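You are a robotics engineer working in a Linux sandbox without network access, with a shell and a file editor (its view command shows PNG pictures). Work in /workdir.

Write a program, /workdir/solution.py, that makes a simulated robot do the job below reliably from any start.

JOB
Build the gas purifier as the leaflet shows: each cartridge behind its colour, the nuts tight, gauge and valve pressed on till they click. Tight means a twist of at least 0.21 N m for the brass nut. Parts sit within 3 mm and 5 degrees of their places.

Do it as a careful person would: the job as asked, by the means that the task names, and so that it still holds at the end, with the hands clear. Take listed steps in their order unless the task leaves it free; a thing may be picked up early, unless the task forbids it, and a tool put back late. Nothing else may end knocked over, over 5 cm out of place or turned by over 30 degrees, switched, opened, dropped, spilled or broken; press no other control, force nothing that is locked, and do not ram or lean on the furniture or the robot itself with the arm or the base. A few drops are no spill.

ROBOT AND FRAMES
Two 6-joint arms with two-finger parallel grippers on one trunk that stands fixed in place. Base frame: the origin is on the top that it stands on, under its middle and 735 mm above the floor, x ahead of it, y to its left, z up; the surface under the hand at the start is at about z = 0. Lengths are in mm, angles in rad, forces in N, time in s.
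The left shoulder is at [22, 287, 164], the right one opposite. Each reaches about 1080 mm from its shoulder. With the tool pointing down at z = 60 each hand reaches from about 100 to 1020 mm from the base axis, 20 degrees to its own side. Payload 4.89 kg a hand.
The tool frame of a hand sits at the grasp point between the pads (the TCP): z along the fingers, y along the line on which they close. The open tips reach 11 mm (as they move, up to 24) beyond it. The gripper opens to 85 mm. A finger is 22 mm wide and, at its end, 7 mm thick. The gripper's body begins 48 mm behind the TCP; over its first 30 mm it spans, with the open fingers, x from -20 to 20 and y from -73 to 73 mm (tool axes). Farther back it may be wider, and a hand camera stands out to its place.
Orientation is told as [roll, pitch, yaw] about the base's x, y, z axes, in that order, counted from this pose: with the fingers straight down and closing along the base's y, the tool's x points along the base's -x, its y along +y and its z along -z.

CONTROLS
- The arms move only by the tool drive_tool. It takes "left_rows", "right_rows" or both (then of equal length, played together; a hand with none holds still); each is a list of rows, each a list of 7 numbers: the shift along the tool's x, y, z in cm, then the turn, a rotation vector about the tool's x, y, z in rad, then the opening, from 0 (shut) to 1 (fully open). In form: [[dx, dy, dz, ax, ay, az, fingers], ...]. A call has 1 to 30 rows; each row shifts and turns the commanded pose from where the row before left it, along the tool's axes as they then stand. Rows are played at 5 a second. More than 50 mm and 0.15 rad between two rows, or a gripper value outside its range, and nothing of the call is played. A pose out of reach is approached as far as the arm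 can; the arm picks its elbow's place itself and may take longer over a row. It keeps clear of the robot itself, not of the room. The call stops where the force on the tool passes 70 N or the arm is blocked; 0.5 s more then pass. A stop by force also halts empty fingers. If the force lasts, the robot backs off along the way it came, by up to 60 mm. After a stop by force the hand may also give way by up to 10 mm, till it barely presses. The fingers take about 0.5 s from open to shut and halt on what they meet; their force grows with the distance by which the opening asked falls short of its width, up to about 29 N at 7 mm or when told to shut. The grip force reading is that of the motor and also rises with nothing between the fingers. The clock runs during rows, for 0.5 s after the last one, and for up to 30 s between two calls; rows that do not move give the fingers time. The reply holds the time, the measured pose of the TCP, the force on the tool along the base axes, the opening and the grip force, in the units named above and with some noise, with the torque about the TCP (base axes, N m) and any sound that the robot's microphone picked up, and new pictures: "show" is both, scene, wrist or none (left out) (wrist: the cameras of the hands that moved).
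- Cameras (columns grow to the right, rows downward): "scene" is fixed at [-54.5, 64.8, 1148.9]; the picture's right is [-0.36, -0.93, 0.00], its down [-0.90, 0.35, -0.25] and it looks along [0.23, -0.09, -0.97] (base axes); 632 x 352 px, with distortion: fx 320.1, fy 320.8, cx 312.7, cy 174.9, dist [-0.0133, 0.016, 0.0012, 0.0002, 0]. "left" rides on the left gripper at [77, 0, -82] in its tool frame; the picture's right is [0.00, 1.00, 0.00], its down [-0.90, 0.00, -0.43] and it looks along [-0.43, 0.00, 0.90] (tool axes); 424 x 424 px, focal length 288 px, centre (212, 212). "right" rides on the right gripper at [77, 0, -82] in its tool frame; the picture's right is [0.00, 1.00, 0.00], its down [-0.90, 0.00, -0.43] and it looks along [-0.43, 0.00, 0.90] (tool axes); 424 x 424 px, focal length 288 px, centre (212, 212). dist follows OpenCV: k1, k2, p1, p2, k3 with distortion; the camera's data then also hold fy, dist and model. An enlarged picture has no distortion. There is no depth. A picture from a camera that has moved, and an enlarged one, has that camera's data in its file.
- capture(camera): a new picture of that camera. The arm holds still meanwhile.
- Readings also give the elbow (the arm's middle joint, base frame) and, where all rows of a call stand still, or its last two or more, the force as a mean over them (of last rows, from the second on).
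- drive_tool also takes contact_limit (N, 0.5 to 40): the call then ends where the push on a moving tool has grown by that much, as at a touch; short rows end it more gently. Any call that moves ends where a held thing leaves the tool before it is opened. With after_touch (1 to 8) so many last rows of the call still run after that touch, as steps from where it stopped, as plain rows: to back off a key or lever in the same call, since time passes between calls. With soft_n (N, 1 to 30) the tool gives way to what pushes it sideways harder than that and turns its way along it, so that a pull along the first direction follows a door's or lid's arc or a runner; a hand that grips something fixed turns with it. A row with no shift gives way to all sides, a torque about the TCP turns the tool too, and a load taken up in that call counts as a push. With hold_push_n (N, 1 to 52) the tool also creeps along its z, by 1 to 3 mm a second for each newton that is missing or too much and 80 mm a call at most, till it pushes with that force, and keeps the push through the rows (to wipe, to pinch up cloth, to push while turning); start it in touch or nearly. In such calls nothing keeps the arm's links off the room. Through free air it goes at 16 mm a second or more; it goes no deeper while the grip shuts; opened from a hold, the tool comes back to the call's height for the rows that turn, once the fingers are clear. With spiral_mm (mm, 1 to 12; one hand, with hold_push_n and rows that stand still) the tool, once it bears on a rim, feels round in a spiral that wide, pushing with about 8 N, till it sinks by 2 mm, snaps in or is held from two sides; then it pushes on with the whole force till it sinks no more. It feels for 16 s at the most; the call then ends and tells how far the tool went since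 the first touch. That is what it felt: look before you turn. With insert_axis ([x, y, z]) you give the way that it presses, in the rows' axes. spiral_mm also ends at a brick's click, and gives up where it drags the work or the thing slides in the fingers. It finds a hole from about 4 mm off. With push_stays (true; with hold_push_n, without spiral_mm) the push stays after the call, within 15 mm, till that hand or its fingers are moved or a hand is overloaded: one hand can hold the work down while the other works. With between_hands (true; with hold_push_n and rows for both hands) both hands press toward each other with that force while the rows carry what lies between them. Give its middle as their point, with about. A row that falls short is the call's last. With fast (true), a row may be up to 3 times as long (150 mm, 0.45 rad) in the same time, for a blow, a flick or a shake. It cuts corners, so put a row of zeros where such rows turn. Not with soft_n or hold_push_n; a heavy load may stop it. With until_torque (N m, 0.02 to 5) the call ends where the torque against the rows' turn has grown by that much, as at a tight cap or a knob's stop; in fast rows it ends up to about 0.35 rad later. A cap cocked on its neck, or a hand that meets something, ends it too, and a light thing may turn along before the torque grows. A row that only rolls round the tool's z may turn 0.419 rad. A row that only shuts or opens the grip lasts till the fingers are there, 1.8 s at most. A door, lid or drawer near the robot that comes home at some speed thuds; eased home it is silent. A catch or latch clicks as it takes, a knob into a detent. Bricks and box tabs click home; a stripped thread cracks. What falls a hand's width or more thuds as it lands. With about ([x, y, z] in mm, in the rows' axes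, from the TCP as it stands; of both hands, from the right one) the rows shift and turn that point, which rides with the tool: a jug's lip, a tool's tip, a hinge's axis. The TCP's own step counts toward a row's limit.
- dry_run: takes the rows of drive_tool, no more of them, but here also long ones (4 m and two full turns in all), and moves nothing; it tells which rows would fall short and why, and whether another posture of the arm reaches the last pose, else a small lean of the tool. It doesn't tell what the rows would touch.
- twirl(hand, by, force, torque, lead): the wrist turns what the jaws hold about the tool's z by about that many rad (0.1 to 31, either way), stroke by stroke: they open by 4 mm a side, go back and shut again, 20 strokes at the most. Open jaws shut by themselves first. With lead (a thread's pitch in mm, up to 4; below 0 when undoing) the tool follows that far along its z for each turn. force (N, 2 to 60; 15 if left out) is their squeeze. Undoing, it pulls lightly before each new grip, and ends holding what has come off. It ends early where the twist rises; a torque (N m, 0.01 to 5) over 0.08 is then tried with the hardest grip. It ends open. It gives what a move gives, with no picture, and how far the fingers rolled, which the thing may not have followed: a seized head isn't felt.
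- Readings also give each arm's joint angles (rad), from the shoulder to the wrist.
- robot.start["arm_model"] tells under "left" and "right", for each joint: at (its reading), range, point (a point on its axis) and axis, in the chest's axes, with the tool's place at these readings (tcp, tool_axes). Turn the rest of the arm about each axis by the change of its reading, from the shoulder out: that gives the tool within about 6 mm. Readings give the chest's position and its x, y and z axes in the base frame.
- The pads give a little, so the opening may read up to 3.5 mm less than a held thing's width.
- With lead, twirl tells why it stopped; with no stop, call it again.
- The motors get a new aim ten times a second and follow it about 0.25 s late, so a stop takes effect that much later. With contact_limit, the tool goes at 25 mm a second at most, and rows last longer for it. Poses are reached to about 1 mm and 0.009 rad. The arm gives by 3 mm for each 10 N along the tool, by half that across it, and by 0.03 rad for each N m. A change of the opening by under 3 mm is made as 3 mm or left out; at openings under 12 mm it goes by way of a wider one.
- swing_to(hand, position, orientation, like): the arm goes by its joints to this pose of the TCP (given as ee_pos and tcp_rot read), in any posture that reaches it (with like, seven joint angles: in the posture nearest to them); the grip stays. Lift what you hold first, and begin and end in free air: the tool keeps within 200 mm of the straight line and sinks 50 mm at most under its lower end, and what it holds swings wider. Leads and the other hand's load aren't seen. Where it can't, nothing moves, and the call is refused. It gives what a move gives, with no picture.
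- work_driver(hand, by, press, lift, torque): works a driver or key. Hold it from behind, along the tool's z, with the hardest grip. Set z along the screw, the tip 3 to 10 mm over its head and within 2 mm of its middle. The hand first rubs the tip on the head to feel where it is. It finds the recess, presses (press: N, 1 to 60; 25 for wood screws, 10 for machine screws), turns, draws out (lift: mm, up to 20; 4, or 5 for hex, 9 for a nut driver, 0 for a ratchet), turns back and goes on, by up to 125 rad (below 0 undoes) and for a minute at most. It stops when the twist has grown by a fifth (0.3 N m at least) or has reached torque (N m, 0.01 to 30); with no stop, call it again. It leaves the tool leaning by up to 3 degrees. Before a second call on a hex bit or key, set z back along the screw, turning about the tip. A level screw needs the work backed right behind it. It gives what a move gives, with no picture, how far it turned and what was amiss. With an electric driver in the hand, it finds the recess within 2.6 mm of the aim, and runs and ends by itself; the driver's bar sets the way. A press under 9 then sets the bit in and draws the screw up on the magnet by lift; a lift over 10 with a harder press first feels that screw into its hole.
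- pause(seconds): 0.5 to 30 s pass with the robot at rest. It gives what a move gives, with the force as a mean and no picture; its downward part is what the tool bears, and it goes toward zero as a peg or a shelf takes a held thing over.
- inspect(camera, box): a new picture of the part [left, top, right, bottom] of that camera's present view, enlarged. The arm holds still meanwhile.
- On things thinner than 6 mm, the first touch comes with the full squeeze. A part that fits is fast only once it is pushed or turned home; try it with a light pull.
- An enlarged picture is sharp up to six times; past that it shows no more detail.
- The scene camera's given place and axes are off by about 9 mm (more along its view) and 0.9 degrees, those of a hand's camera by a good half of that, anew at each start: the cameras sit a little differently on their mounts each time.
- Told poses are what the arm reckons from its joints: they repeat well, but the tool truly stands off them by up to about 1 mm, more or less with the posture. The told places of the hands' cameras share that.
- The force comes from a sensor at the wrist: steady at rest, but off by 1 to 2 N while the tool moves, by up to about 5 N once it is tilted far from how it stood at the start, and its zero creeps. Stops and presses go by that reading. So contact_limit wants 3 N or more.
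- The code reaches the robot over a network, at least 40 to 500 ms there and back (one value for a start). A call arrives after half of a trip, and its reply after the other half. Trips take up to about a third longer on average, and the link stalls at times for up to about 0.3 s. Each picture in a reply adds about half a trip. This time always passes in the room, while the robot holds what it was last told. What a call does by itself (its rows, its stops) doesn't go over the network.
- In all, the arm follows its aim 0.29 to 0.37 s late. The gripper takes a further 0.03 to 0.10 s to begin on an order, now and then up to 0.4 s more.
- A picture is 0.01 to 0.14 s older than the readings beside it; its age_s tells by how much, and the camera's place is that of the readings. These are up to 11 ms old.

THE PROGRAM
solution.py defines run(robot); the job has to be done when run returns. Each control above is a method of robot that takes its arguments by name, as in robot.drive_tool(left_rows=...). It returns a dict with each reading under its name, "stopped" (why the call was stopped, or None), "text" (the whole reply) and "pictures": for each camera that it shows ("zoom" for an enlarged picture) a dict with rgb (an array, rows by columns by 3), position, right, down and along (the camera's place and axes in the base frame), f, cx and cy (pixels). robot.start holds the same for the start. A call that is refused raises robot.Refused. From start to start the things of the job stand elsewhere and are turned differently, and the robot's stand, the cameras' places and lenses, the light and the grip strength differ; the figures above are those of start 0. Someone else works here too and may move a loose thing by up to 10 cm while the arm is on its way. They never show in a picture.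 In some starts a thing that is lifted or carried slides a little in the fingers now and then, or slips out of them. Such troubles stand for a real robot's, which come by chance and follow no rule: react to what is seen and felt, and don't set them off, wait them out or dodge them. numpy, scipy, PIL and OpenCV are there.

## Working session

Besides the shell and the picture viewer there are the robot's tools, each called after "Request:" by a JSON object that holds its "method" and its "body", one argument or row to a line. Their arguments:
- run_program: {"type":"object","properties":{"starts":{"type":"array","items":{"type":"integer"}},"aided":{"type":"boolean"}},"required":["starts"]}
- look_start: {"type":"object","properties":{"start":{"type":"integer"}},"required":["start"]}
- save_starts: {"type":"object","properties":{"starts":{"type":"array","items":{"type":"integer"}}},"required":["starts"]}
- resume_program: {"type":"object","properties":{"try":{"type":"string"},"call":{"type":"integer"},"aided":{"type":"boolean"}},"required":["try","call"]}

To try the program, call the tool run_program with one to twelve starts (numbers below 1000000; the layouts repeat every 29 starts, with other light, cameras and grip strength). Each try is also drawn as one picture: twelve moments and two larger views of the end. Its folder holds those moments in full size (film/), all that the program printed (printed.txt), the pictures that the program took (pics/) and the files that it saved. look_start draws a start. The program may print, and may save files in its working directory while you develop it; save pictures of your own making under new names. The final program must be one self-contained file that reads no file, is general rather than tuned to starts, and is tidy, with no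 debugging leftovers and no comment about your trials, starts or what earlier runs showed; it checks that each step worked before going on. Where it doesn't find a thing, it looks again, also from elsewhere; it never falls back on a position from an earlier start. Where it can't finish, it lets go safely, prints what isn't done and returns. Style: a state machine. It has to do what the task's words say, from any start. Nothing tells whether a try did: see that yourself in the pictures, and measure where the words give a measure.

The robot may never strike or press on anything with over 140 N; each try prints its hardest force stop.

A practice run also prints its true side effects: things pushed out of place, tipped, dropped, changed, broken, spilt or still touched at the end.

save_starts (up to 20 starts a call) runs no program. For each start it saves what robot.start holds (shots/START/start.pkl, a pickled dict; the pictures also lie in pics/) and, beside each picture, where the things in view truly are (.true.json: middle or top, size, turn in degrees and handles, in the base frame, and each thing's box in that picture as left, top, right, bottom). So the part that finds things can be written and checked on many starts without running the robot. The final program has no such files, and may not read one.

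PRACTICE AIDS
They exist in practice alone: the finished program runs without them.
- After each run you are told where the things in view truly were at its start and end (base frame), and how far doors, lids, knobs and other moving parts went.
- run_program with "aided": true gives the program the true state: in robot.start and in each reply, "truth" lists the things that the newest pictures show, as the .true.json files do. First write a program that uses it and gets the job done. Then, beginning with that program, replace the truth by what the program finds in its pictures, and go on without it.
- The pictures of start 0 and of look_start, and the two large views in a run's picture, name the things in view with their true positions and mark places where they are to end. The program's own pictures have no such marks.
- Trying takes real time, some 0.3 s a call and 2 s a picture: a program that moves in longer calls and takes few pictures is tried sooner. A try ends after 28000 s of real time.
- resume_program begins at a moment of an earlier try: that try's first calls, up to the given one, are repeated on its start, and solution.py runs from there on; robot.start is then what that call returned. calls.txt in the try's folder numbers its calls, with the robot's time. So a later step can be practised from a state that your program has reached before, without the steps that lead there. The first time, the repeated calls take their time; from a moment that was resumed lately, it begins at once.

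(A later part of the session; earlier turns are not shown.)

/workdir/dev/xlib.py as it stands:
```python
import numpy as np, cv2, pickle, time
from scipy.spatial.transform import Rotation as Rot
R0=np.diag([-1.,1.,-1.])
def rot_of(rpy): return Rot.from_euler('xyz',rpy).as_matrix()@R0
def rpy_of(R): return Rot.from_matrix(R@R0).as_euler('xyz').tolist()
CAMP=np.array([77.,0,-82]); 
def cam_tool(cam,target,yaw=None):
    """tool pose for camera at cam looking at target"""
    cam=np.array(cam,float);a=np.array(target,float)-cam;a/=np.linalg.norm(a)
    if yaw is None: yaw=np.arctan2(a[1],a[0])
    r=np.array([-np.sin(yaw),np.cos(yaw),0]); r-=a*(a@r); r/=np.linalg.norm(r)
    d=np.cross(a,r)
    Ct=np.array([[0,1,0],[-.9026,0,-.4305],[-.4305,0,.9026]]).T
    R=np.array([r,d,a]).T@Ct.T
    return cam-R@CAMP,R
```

```bash
cd /workdir; cat > dev/mont.py <<'E'
import sys,cv2,numpy as np
def mont(files,out,cols=3,scale=1.0,rot=False,label=True):
    ims=[]
    for f in files:
        im=cv2.imread(f) if isinstance(f,str) else f
        if rot: im=np.ascontiguousarray(im[::-1,::-1])
        if scale!=1: im=cv2.resize(im,None,fx=scale,fy=scale,interpolation=cv2.INTER_CUBIC if scale>1 else cv2.INTER_AREA)
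        if label and isinstance(f,str): cv2.putText(im,f.split('/')[-1][:-4],(4,14),0,0.45,(0,0,255),1)
        ims.append(im)
    H=max(i.shape[0] for i in ims);W=max(i.shape[1] for i in ims)
    cols=min(cols,len(ims));rows=(len(ims)+cols-1)//cols
    o=np.zeros((rows*H,cols*W,3),np.uint8)
    for k,i in enumerate(ims): o[k//cols*H:k//cols*H+i.shape[0],k%cols*W:k%cols*W+i.shape[1]]=i
    cv2.imwrite(out,o)
if __name__=='__main__':
    mont(sys.argv[5:],sys.argv[1],int(sys.argv[2]),float(sys.argv[3]),sys.argv[4]=='r')
E
P=runs/003_start0/pics; python3 dev/mont.py v/a.png 2 1.8 r $P/005_zoom.png $P/004_zoom.png $P/009_zoom.png $P/012_zoom.png
```

```text
(no output)
```

View /workdir/v/a.png

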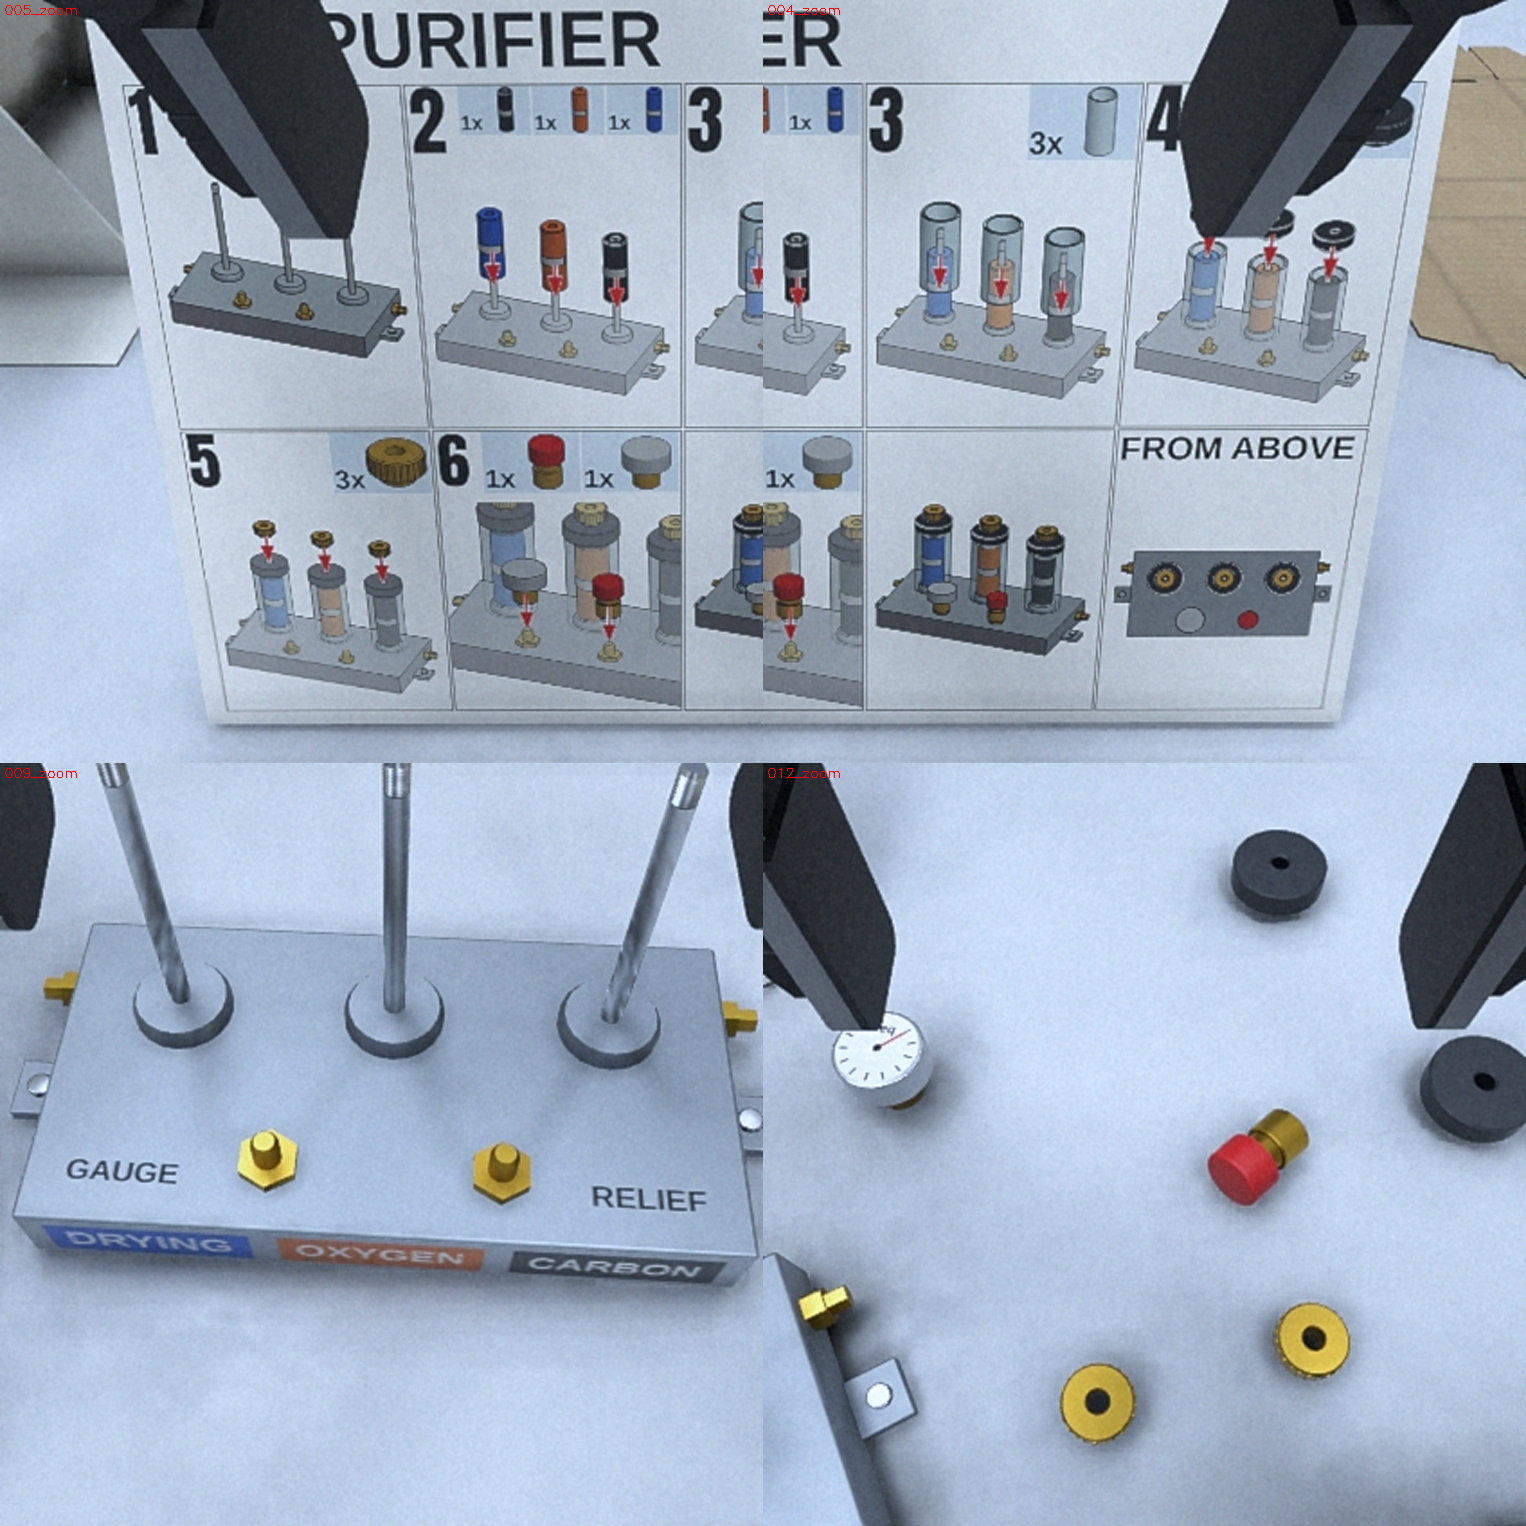

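```bash
cd /workdir; cat >> dev/xlib.py <<'E'

class X:
    def __init__(s,robot):
        s.r=robot; s.last=robot.start; s.shots=[]; s.grip={'left':1.,'right':1.}
    def upd(s,r):
        if 'left_ee_pos' in r: s.last=r
        return r
    def pose(s,h): return np.array(s.last[h+'_ee_pos']),rot_of(s.last[h+'_tcp_rot'])
    def brief(s,h,r=None):
        r=r or s.last
        return f"t{r['t']} p{r[h+'_ee_pos']} r{r[h+'_tcp_rot']} F{r[h+'_force']} T{r[h+'_wrist_torque']} o{r[h+'_opening']} g{r[h+'_finger_force']} stop={r['stopped']}"+''.join(' |'+l for l in r['text'].split('\n') if not l.startswith(('t:','left_','right_','chest','truth')))
    def move(s,h,p=None,R=None,grip=None,step=40.,astep=0.14,**kw):
        p0,Ra=s.pose(h)
        p=p0 if p is None else np.array(p,float); R=Ra if R is None else R
        if grip is not None: s.grip[h]=grip
        w=Rot.from_matrix(Ra.T@R).as_rotvec()
        n=int(max(1,np.ceil(np.linalg.norm(p-p0)/step),np.ceil(np.linalg.norm(w)/astep)))
        rows=[];Rc=Ra
        for i in range(n):
            rows.append([*(Rc.T@(p-p0)/n/10),*(w/n),s.grip[h]]);Rc=Rc@Rot.from_rotvec(w/n).as_matrix()
        for k in range(0,n,30):
            r=s.upd(s.r.drive_tool(**{h+'_rows':np.array(rows[k:k+30]).tolist()},**kw))
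            if r['stopped']: print('STOP',s.brief(h)); break
        return r
    def rows(s,h,rows,**kw):
        s.grip[h]=rows[-1][6]
        return s.upd(s.r.drive_tool(**{h+'_rows':rows},**kw))
    def swing(s,h,p,R,**kw):
        try: return s.upd(s.r.swing_to(hand=h,position=list(map(float,p)),orientation=rpy_of(R),**kw))
        except s.r.Refused as e: print('refused',e)
    def shot(s,c,tag,box=None):
        r=s.r.capture(camera=c) if box is None else s.r.inspect(camera=c,box=[int(b) for b in box])
        p=dict(list(r['pictures'].values())[0]);p['tag']=tag;p['cam']=c;p['read']={k:v for k,v in s.last.items() if k.startswith(('left','right'))};p['truth']=r.get('truth')
        s.shots.append(p);return p
    def save(s): pickle.dump(s.shots,open('shots.pkl','wb'))
def yawR(y,pitch=0): return rot_of([0,pitch,y])
E
cat > dev/e2.py <<'E'
def run(robot):
    x=X(robot);h='right'
    def look(cam,tgt,tag,yaw=None,zoom=None,h='right',via=None):
        p,R=cam_tool(cam,tgt,yaw)
        if via:
            p0,Ra=x.pose(h);x.move(h,[p0[0],p0[1],max(via,p0[2])]);x.move(h,[p[0],p[1],max(via,p[2])],R)
        x.move(h,p,R); print(tag,x.brief(h))
        x.shot(h,tag)
        if zoom: x.shot(h,tag+'z',[212-zoom,212-zoom,212+zoom,212+zoom])
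    c=np.array([265,-115,60.])
    x.move('left',[500,420,400])
    for k,(az,el,d) in enumerate([(0,70,320),(45,60,330),(90,55,330),(135,65,330),(-45,60,330),(-90,55,330),(-20,85,300),(0,55,300)]):
        a=np.radians(az);e=np.radians(el)
        cam=c-d*np.array([np.cos(a)*np.cos(e),np.sin(a)*np.cos(e),-np.sin(e)])
        look(cam,c,f'base{k}',zoom=130)
    # gripper seen from the other hand
    x.move(h,[400,-100,330],yawR(0))
    look((400,260,480),(400,-100,420),'gripside',h='left',zoom=130)
    x.move(h,None,yawR(np.pi/2))
    x.shot('left','gripfront',[82,82,342,342])
    x.move(h,grip=0.5);x.shot('left','gripfront.5',[82,82,342,342])
    x.move(h,grip=0.0);x.shot('left','gripfront0',[82,82,342,342])
    x.move(h,None,yawR(-np.pi/2),grip=1);x.shot('left','gripback',[82,82,342,342])
    x.move(h,[500,-400,400],yawR(0))
    look((250,300,400),(0,0,250),'mast',h='left',yaw=-np.pi/2-0.3)
    x.save()
E
cat dev/xlib.py dev/e2.py > solution.py
```

```text
(no output)
```

Request:
{"method": "run_program", "body": {
  "starts": [0]
}}

```text
start 0: the program ran to its end; ended at 48 s after 40 calls; force stops 0; side effects: none; picture: runs/004_start0/film.png
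truly, at the start (base frame, mm): drying cartridge middle [266.0, 184.0, 42.0], turned -132.0 degrees; column sleeve middle [516.0, 293.0, 50.0], turned 25.0 degrees; column lid middle [433.0, -536.0, 11.0], turned 67.0 degrees; oxygen cartridge middle [121.0, 237.0, 42.0], turned -73.0 degrees; column sleeve middle [77.0, 89.0, 50.0], turned -27.0 degrees; column lid middle [277.0, -545.0, 11.0], turned 103.0 degrees; carbon cartridge middle [182.0, 70.0, 42.0], turned -54.0 degrees; column sleeve middle [340.0, 82.0, 50.0], turned -40.0 degrees; column lid middle [49.0, -283.0, 11.0], turned -49.0 degrees; brass nut middle [237.0, -331.0, 9.0], turned 163.0 degrees; brass nut middle [219.0, -415.0, 9.0], turned -115.0 degrees; pressure gauge middle [410.0, -311.0, 18.0], turned 53.0 degrees; relief valve middle [296.0, -439.0, 14.0], turned -75.0 degrees; purifier leaflet middle [593.0, -102.0, 133.0], turned -90.0 degrees; pellet case middle [620.0, -520.0, 9.0], turned -8.0 degrees
truly, at the end (base frame, mm): drying cartridge middle [266.0, 184.0, 42.0], turned -132.0 degrees; column sleeve middle [516.0, 293.0, 50.0], turned 25.0 degrees; column lid middle [433.0, -536.0, 11.0], turned 67.0 degrees; oxygen cartridge middle [121.0, 237.0, 42.0], turned -73.0 degrees; column sleeve middle [77.0, 89.0, 50.0], turned -27.0 degrees; column lid middle [277.0, -545.0, 11.0], turned 103.0 degrees; carbon cartridge middle [182.0, 70.0, 42.0], turned -54.0 degrees; column sleeve middle [340.0, 82.0, 50.0], turned -40.0 degrees; column lid middle [49.0, -283.0, 11.0], turned -49.0 degrees; brass nut middle [144.0, -283.0, 9.0], turned -87.0 degrees; brass nut middle [237.0, -331.0, 9.0], turned 163.0 degrees; brass nut middle [219.0, -415.0, 9.0], turned -115.0 degrees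; pressure gauge middle [410.0, -311.0, 18.0], turned 53.0 degrees; relief valve middle [296.0, -439.0, 14.0], turned -75.0 degrees; pellet case middle [620.0, -520.0, 9.0], turned -8.0 degrees; purifier leaflet middle [593.0, -102.0, 133.0], turned -90.0 degrees
base0 t5.1 p[223.4, -115.1, 271.7] r[0.0, 0.093, -0.005] F[0.4, 0.0, -0.2] T[0.01, 0.05, 0.01] o85.2 g0.1 stop=None |right joints allow a turn about the tool's z of: [2.269, -3.665]
base1 t7.9 p[208.3, -172.9, 270.2] r[0.005, -0.075, 0.791] F[0.5, 0.5, 0.2] T[-0.07, 0.07, 0.01] o85.2 g0.0 stop=None |right joints allow a turn about the tool's z of: [3.316, -2.793]
base2 t10.7 p[264.9, -214.7, 262.8] r[0.0, -0.166, 1.571] F[0.8, -0.1, -0.7] T[0.04, 0.1, 0.03] o85.2 g0.1 stop=None |right joints allow a turn about the tool's z of: [4.363, -1.571]
base3 t13.4 p[309.9, -159.7, 276.7] r[-0.002, 0.012, 2.358] F[-0.8, -0.2, -0.3] T[0.04, -0.14, 0.0] o85.2 g0.2 stop=None |right joints allow a turn about the tool's z of: [4.887, -1.047]
base4 t17.2 p[263.8, -113.6, 273.4] r[0.047, -0.026, -2.58] F[-1.4, 0.1, -0.3] T[0.0, -0.21, 0.02] o85.2 g0.0 stop=None |right hand out of reach, approached as far as the arm can: row 11 (row 11: joint 6 at its end (1 is at the shoulder); short by 5.0 mm and 0.14 rad) |right joints allow a turn about the tool's z of: [6.109, 0.0]
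base5 t19.1 p[263.6, -111.1, 273.2] r[0.054, -0.021, -2.573] F[0.2, -0.4, -0.3] T[0.06, 0.02, 0.0] o85.2 g0.1 stop=None |right hand out of reach, approached as far as the arm can: row 1 (row 1: joint 6 at its end (1 is at the shoulder); short by 10.0 mm and 0.122 rad) |right joints allow a turn about the tool's z of: [6.109, 0.0]
base6 t20.8 p[262.8, -109.7, 273.2] r[0.054, -0.021, -2.564] F[0.1, 0.9, 0.0] T[-0.13, 0.01, 0.0] o85.2 g0.0 stop=None |right hand out of reach, approached as far as the arm can: row 1 (row 1: joint 6 at its end (1 is at the shoulder); short by 2.0 mm and 0.122 rad) |right joints allow a turn about the tool's z of: [6.109, 0.0]
base7 t22.6 p[261.8, -109.6, 273.1] r[0.054, -0.021, -2.564] F[0.5, 0.6, -0.7] T[-0.08, 0.06, 0.0] o85.2 g0.1 stop=None |right hand out of reach, approached as far as the arm can: row 1 (row 1: joint 6 at its end (1 is at the shoulder); short by 4.0 mm and 0.122 rad) |right joints allow a turn about the tool's z of: [6.109, 0.0]
gripside t27.9 p[400.3, 149.1, 497.3] r[-0.005, -0.962, -1.564] F[2.0, -1.7, -0.3] T[0.18, 0.2, -0.22] o85.2 g0.1 stop=None |left joints allow a turn about the tool's z of: [1.047, -4.887]
mast t48.0 p[182.3, 210.5, 392.5] r[-0.182, -0.747, -2.086] F[0.9, -1.6, 0.5] T[0.25, 0.1, -0.12] o85.2 g0.1 stop=None |left joints allow a turn about the tool's z of: [0.524, -5.411]
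```

```bash
cd /workdir; ls runs; cat runs/004*/printed.txt | cut -c1-300
```

```text
003_start0
004_start0
base0 t5.1 p[223.4, -115.1, 271.7] r[0.0, 0.093, -0.005] F[0.4, 0.0, -0.2] T[0.01, 0.05, 0.01] o85.2 g0.1 stop=None |right joints allow a turn about the tool's z of: [2.269, -3.665]
base1 t7.9 p[208.3, -172.9, 270.2] r[0.005, -0.075, 0.791] F[0.5, 0.5, 0.2] T[-0.07, 0.07, 0.01] o85.2 g0.0 stop=None |right joints allow a turn about the tool's z of: [3.316, -2.793]
base2 t10.7 p[264.9, -214.7, 262.8] r[0.0, -0.166, 1.571] F[0.8, -0.1, -0.7] T[0.04, 0.1, 0.03] o85.2 g0.1 stop=None |right joints allow a turn about the tool's z of: [4.363, -1.571]
base3 t13.4 p[309.9, -159.7, 276.7] r[-0.002, 0.012, 2.358] F[-0.8, -0.2, -0.3] T[0.04, -0.14, 0.0] o85.2 g0.2 stop=None |right joints allow a turn about the tool's z of: [4.887, -1.047]
base4 t17.2 p[263.8, -113.6, 273.4] r[0.047, -0.026, -2.58] F[-1.4, 0.1, -0.3] T[0.0, -0.21, 0.02] o85.2 g0.0 stop=None |right hand out of reach, approached as far as the arm can: row 11 (row 11: joint 6 at its end (1 is at the shoulder); short by 5.0 mm and 0.14 rad) |right joints allow a turn abou
base5 t19.1 p[263.6, -111.1, 273.2] r[0.054, -0.021, -2.573] F[0.2, -0.4, -0.3] T[0.06, 0.02, 0.0] o85.2 g0.1 stop=None |right hand out of reach, approached as far as the arm can: row 1 (row 1: joint 6 at its end (1 is at the shoulder); short by 10.0 mm and 0.122 rad) |right joints allow a turn abou
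base6 t20.8 p[262.8, -109.7, 273.2] r[0.054, -0.021, -2.564] F[0.1, 0.9, 0.0] T[-0.13, 0.01, 0.0] o85.2 g0.0 stop=None |right hand out of reach, approached as far as the arm can: row 1 (row 1: joint 6 at its end (1 is at the shoulder); short by 2.0 mm and 0.122 rad) |right joints allow a turn about 
base7 t22.6 p[261.8, -109.6, 273.1] r[0.054, -0.021, -2.564] F[0.5, 0.6, -0.7] T[-0.08, 0.06, 0.0] o85.2 g0.1 stop=None |right hand out of reach, approached as far as the arm can: row 1 (row 1: joint 6 at its end (1 is at the shoulder); short by 4.0 mm and 0.122 rad) |right joints allow a turn about
gripside t27.9 p[400.3, 149.1, 497.3] r[-0.005, -0.962, -1.564] F[2.0, -1.7, -0.3] T[0.18, 0.2, -0.22] o85.2 g0.1 stop=None |left joints allow a turn about the tool's z of: [1.047, -4.887]
mast t48.0 p[182.3, 210.5, 392.5] r[-0.182, -0.747, -2.086] F[0.9, -1.6, 0.5] T[0.25, 0.1, -0.12] o85.2 g0.1 stop=None |left joints allow a turn about the tool's z of: [0.524, -5.411]
```

```bash
cd /workdir; ls runs/004_start0; python3 - <<'E'
import pickle,sys,cv2,numpy as np
sys.path.insert(0,'dev')
from mont import mont
S=pickle.load(open('runs/004_start0/shots.pkl','rb'))
print([s['tag'] for s in S])
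sel=[s for s in S if s['tag'] in('gripsidez','gripfront','gripfront.5','gripfront0','gripback','mast')]
mont([s['rgb'][:,:,::-1].copy() for s in sel],'v/a.png',3,1.4,True)
E
```

```text
calls.txt
film
film.png
pics
printed.txt
shots.pkl
solution.py
['base0', 'base0z', 'base1', 'base1z', 'base2', 'base2z', 'base3', 'base3z', 'base4', 'base4z', 'base5', 'base5z', 'base6', 'base6z', 'base7', 'base7z', 'gripside', 'gripsidez', 'gripfront', 'gripfront.5', 'gripfront0', 'gripback', 'mast']
```

View /workdir/v/a.png

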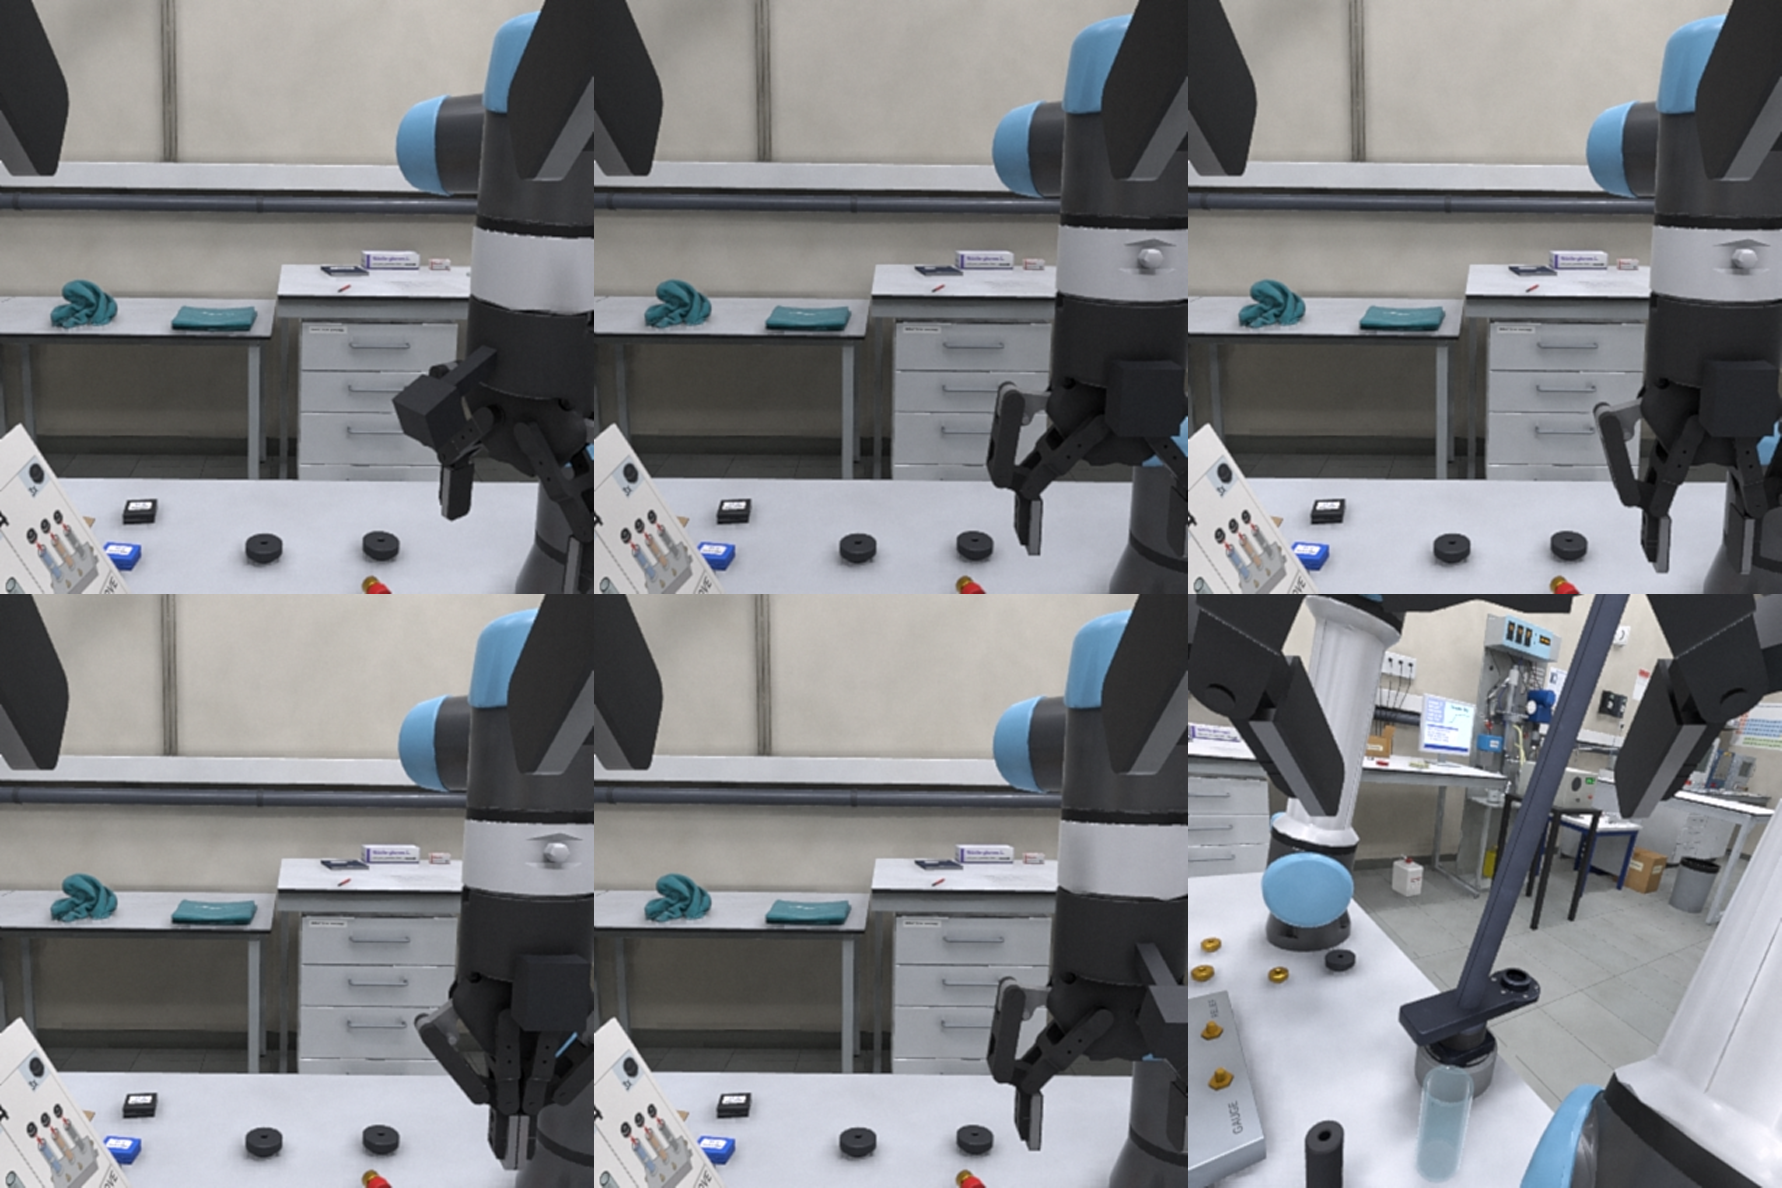

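```bash
cd /workdir; python3 - <<'E'
import pickle,sys,cv2,numpy as np
sys.path.insert(0,'dev')
from mont import mont
S=pickle.load(open('runs/004_start0/shots.pkl','rb'))
sel=[s for s in S if s['tag'] in('base0z','base1z','base2z','base3z')]
mont([s['rgb'][:,:,::-1].copy() for s in sel],'v/a.png',2,1.5,False)
E
```

```text
(no output)
```

View /workdir/v/a.png

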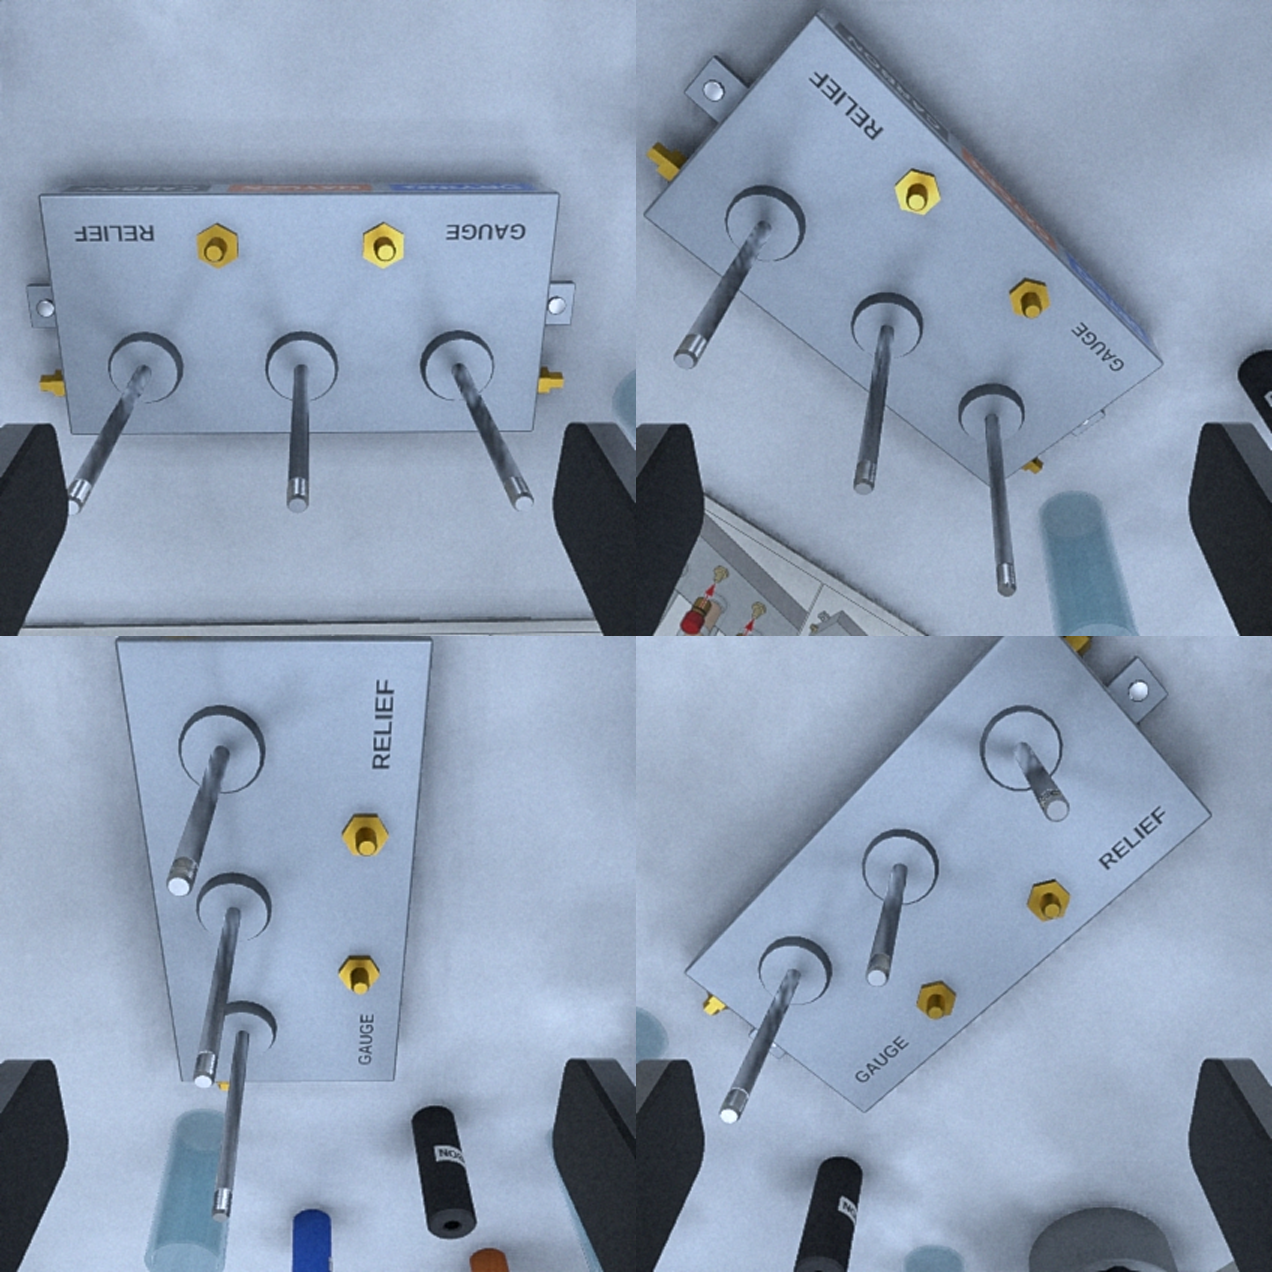

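```bash
cd /workdir; cat > dev/m1.py <<'E'
import pickle,numpy as np
from scipy.optimize import least_squares
from scipy.spatial.transform import Rotation as Rot
S={s['tag']:s for s in pickle.load(open('runs/004_start0/shots.pkl','rb'))}
obs={'base0z':dict(FR=(40,196),FL=(559,193),BR=(72,433),BL=(533,431),r2=(74,508),r1=(297,505),r0=(525,504),pv=(215,252),pg=(384,252)),
'base1z':dict(FR=(820,13),FL=(1163,364),BR=(644,214),r2=(686,361),r1=(863,487),r0=(1007,590),pv=(917,200),pg=(1032,310)),
'base2z':dict(FL=(395,1080),BL=(181,1080),r2=(179,887),r1=(204,1082),r0=(221,1214),pv=(367,848),pg=(361,987)),
'base3z':dict(FR=(1212,815),FL=(864,1112),BL=(685,972),r2=(1058,810),r1=(877,976),r0=(730,1116),pv=(1053,910),pg=(937,1010))}
names=list(obs['base0z'])
def proj(s,cal,P):
    C=np.array([s['right'],s['down'],s['along']]).T
    pos=s['position']+C@cal[:3];C=C@Rot.from_rotvec(cal[3:6]).as_matrix()
    q=(P-pos)@C
    return np.array([s['f']*q[0]/q[2]+s['cx'],s['f']*q[1]/q[2]+s['cy']])
def res(x):
    r=[]
    for t,o in obs.items():
        for n,uv in o.items():
            k=names.index(n);uv=(np.array(uv)%636+0.5)/1.5
            r+=list(proj(S[t],x[:6],x[6+3*k:9+3*k])-uv)
    return np.r_[r,x[:3]/4*.5,x[3:6]/0.007*.5]
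x=least_squares(res,np.r_[np.zeros(6),np.tile([265,-115,60.],len(names))]).x
print(x[:3],np.degrees(x[3:6]),np.std(res(x)))
for k,n in enumerate(names): print(n,x[6+3*k:9+3*k].round(1))
E
python3 dev/m1.py
```

```text
[-0.78060173  2.94529776 -0.52157484] [-0.06619354  0.45547957 -0.12362887] 0.5449796055015852
FR [ 217.4 -241.4   29.2]
FL [217.2   2.2  31.2]
BR [ 344.4 -241.8   29.5]
BL [343.9   3.2  30.6]
r2 [ 305.  -198.3  151.9]
r1 [ 304.7 -119.7  152.2]
r0 [304.4 -40.2 152.2]
pv [ 241.2 -159.    46.7]
pg [241.3 -81.   47.5]
```

Request:
{"method": "look_start", "body": {
  "start": 25
}}

```text
t: 0.0
left_ee_pos: [501.6, 251.1, 348.7]
left_tcp_rot: [0.0, -0.002, 0.0]
left_force: [0.0, 0.0, 0.0]
left_wrist_torque: [0.0, 0.0, 0.0]
left_opening: 85.2
left_finger_force: 0.0
left_joint angles: [0.077, -0.091, 0.0, 1.655, 1.564, 1.571, 0.077]
left_elbow: [21.0, 415.9, 587.0]
right_ee_pos: [556.4, -244.2, 373.6]
right_tcp_rot: [0.0, 0.0, 0.0]
right_force: [0.0, 0.0, 0.0]
right_wrist_torque: [0.0, 0.0, 0.0]
right_opening: 85.2
right_finger_force: 0.0
right_joint angles: [0.084, 0.044, 0.0, 1.459, 1.501, 1.571, 0.082]
right_elbow: [78.1, -412.0, 589.1]
chest position: [0.1, 0.1, 164.0]
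chest axes: [[1.0, -0.0002, 0.0], [0.0002, 1.0, 0.0], [0.0, 0.0, 1.0]]
pictures: runs/005_start25/pics/000_scene.png, runs/005_start25/pics/000_right.png, runs/005_start25/pics/000_left.png
```

Request:
{"method": "save_starts", "body": {
  "starts": [29,30,52,81,56,1000,123456]
}}

```text
shots/29: start.pkl, pics/000_scene.true.json, pics/000_right.true.json, pics/000_left.true.json
shots/30: start.pkl, pics/000_scene.true.json, pics/000_right.true.json, pics/000_left.true.json
shots/52: start.pkl, pics/000_scene.true.json, pics/000_right.true.json, pics/000_left.true.json
shots/81: start.pkl, pics/000_scene.true.json, pics/000_right.true.json, pics/000_left.true.json
shots/56: start.pkl, pics/000_scene.true.json, pics/000_right.true.json, pics/000_left.true.json
shots/1000: start.pkl, pics/000_scene.true.json, pics/000_right.true.json, pics/000_left.true.json
shots/123456: start.pkl, pics/000_scene.true.json, pics/000_right.true.json, pics/000_left.true.json
```

```bash
cd /workdir; python3 - <<'E'
import pickle,sys,cv2,numpy as np,json
sys.path.insert(0,'dev')
from mont import mont
L=[29,30,52,81,56,1000]
mont([f'shots/{i}/pics/000_scene.png' for i in L],'v/a.png',3,1.0,False)
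for i in L+[123456]:
    d=pickle.load(open(f'shots/{i}/start.pkl','rb'))
    print(i,i%29,d['pictures']['scene']['position'],d['left_ee_pos'],[t['centre'] for t in json.load(open(f'shots/{i}/pics/000_scene.true.json'))['things'] if t['name'] in('pressure gauge','purifier leaflet')])
fs=[]
for i in [1,2,3,4,7,10,13,15,19,23,24,27]: fs+=[f'shots/{i}/pics/000_right.png']
for i in [1,3,10,19,23,24]: fs+=[f'shots/{i}/pics/000_left.png']
mont(fs,'v/b.png',6,0.75,False)
E
```

```text
29 0 [ -96.9  -57.  1248.2] [533.9, 174.0, 331.3] [[410.0, -311.0, 18.0], [593.0, -102.0, 133.0]]
30 1 [ -19.4  155.8 1112.6] [411.9, 503.2, 362.3] [[334.0, -194.0, 18.0], [580.0, 5.0, 133.0]]
52 23 [ 737.    10.5 1131.3] [476.6, 296.0, 356.1] [[625.0, 355.0, 18.0], [279.0, 334.0, 133.0]]
81 23 [ 835.2 -140.3 1444.3] [450.9, 333.9, 339.4] [[625.0, 355.0, 18.0], [279.0, 334.0, 133.0]]
56 27 [  29.9  238.4 1111.7] [591.0, 304.4, 348.8] [[432.0, -311.0, 18.0], [583.0, 9.0, 133.0]]
1000 14 [ -708.6 -1462.2   782. ] [599.0, 240.7, 355.9] [[361.0, -311.0, 18.0], [540.0, -36.0, 133.0]]
123456 3 [   53.2 -1027.3   892.9] [554.0, 336.1, 381.0] [[317.0, -256.0, 18.0], [568.0, -131.0, 133.0]]
```

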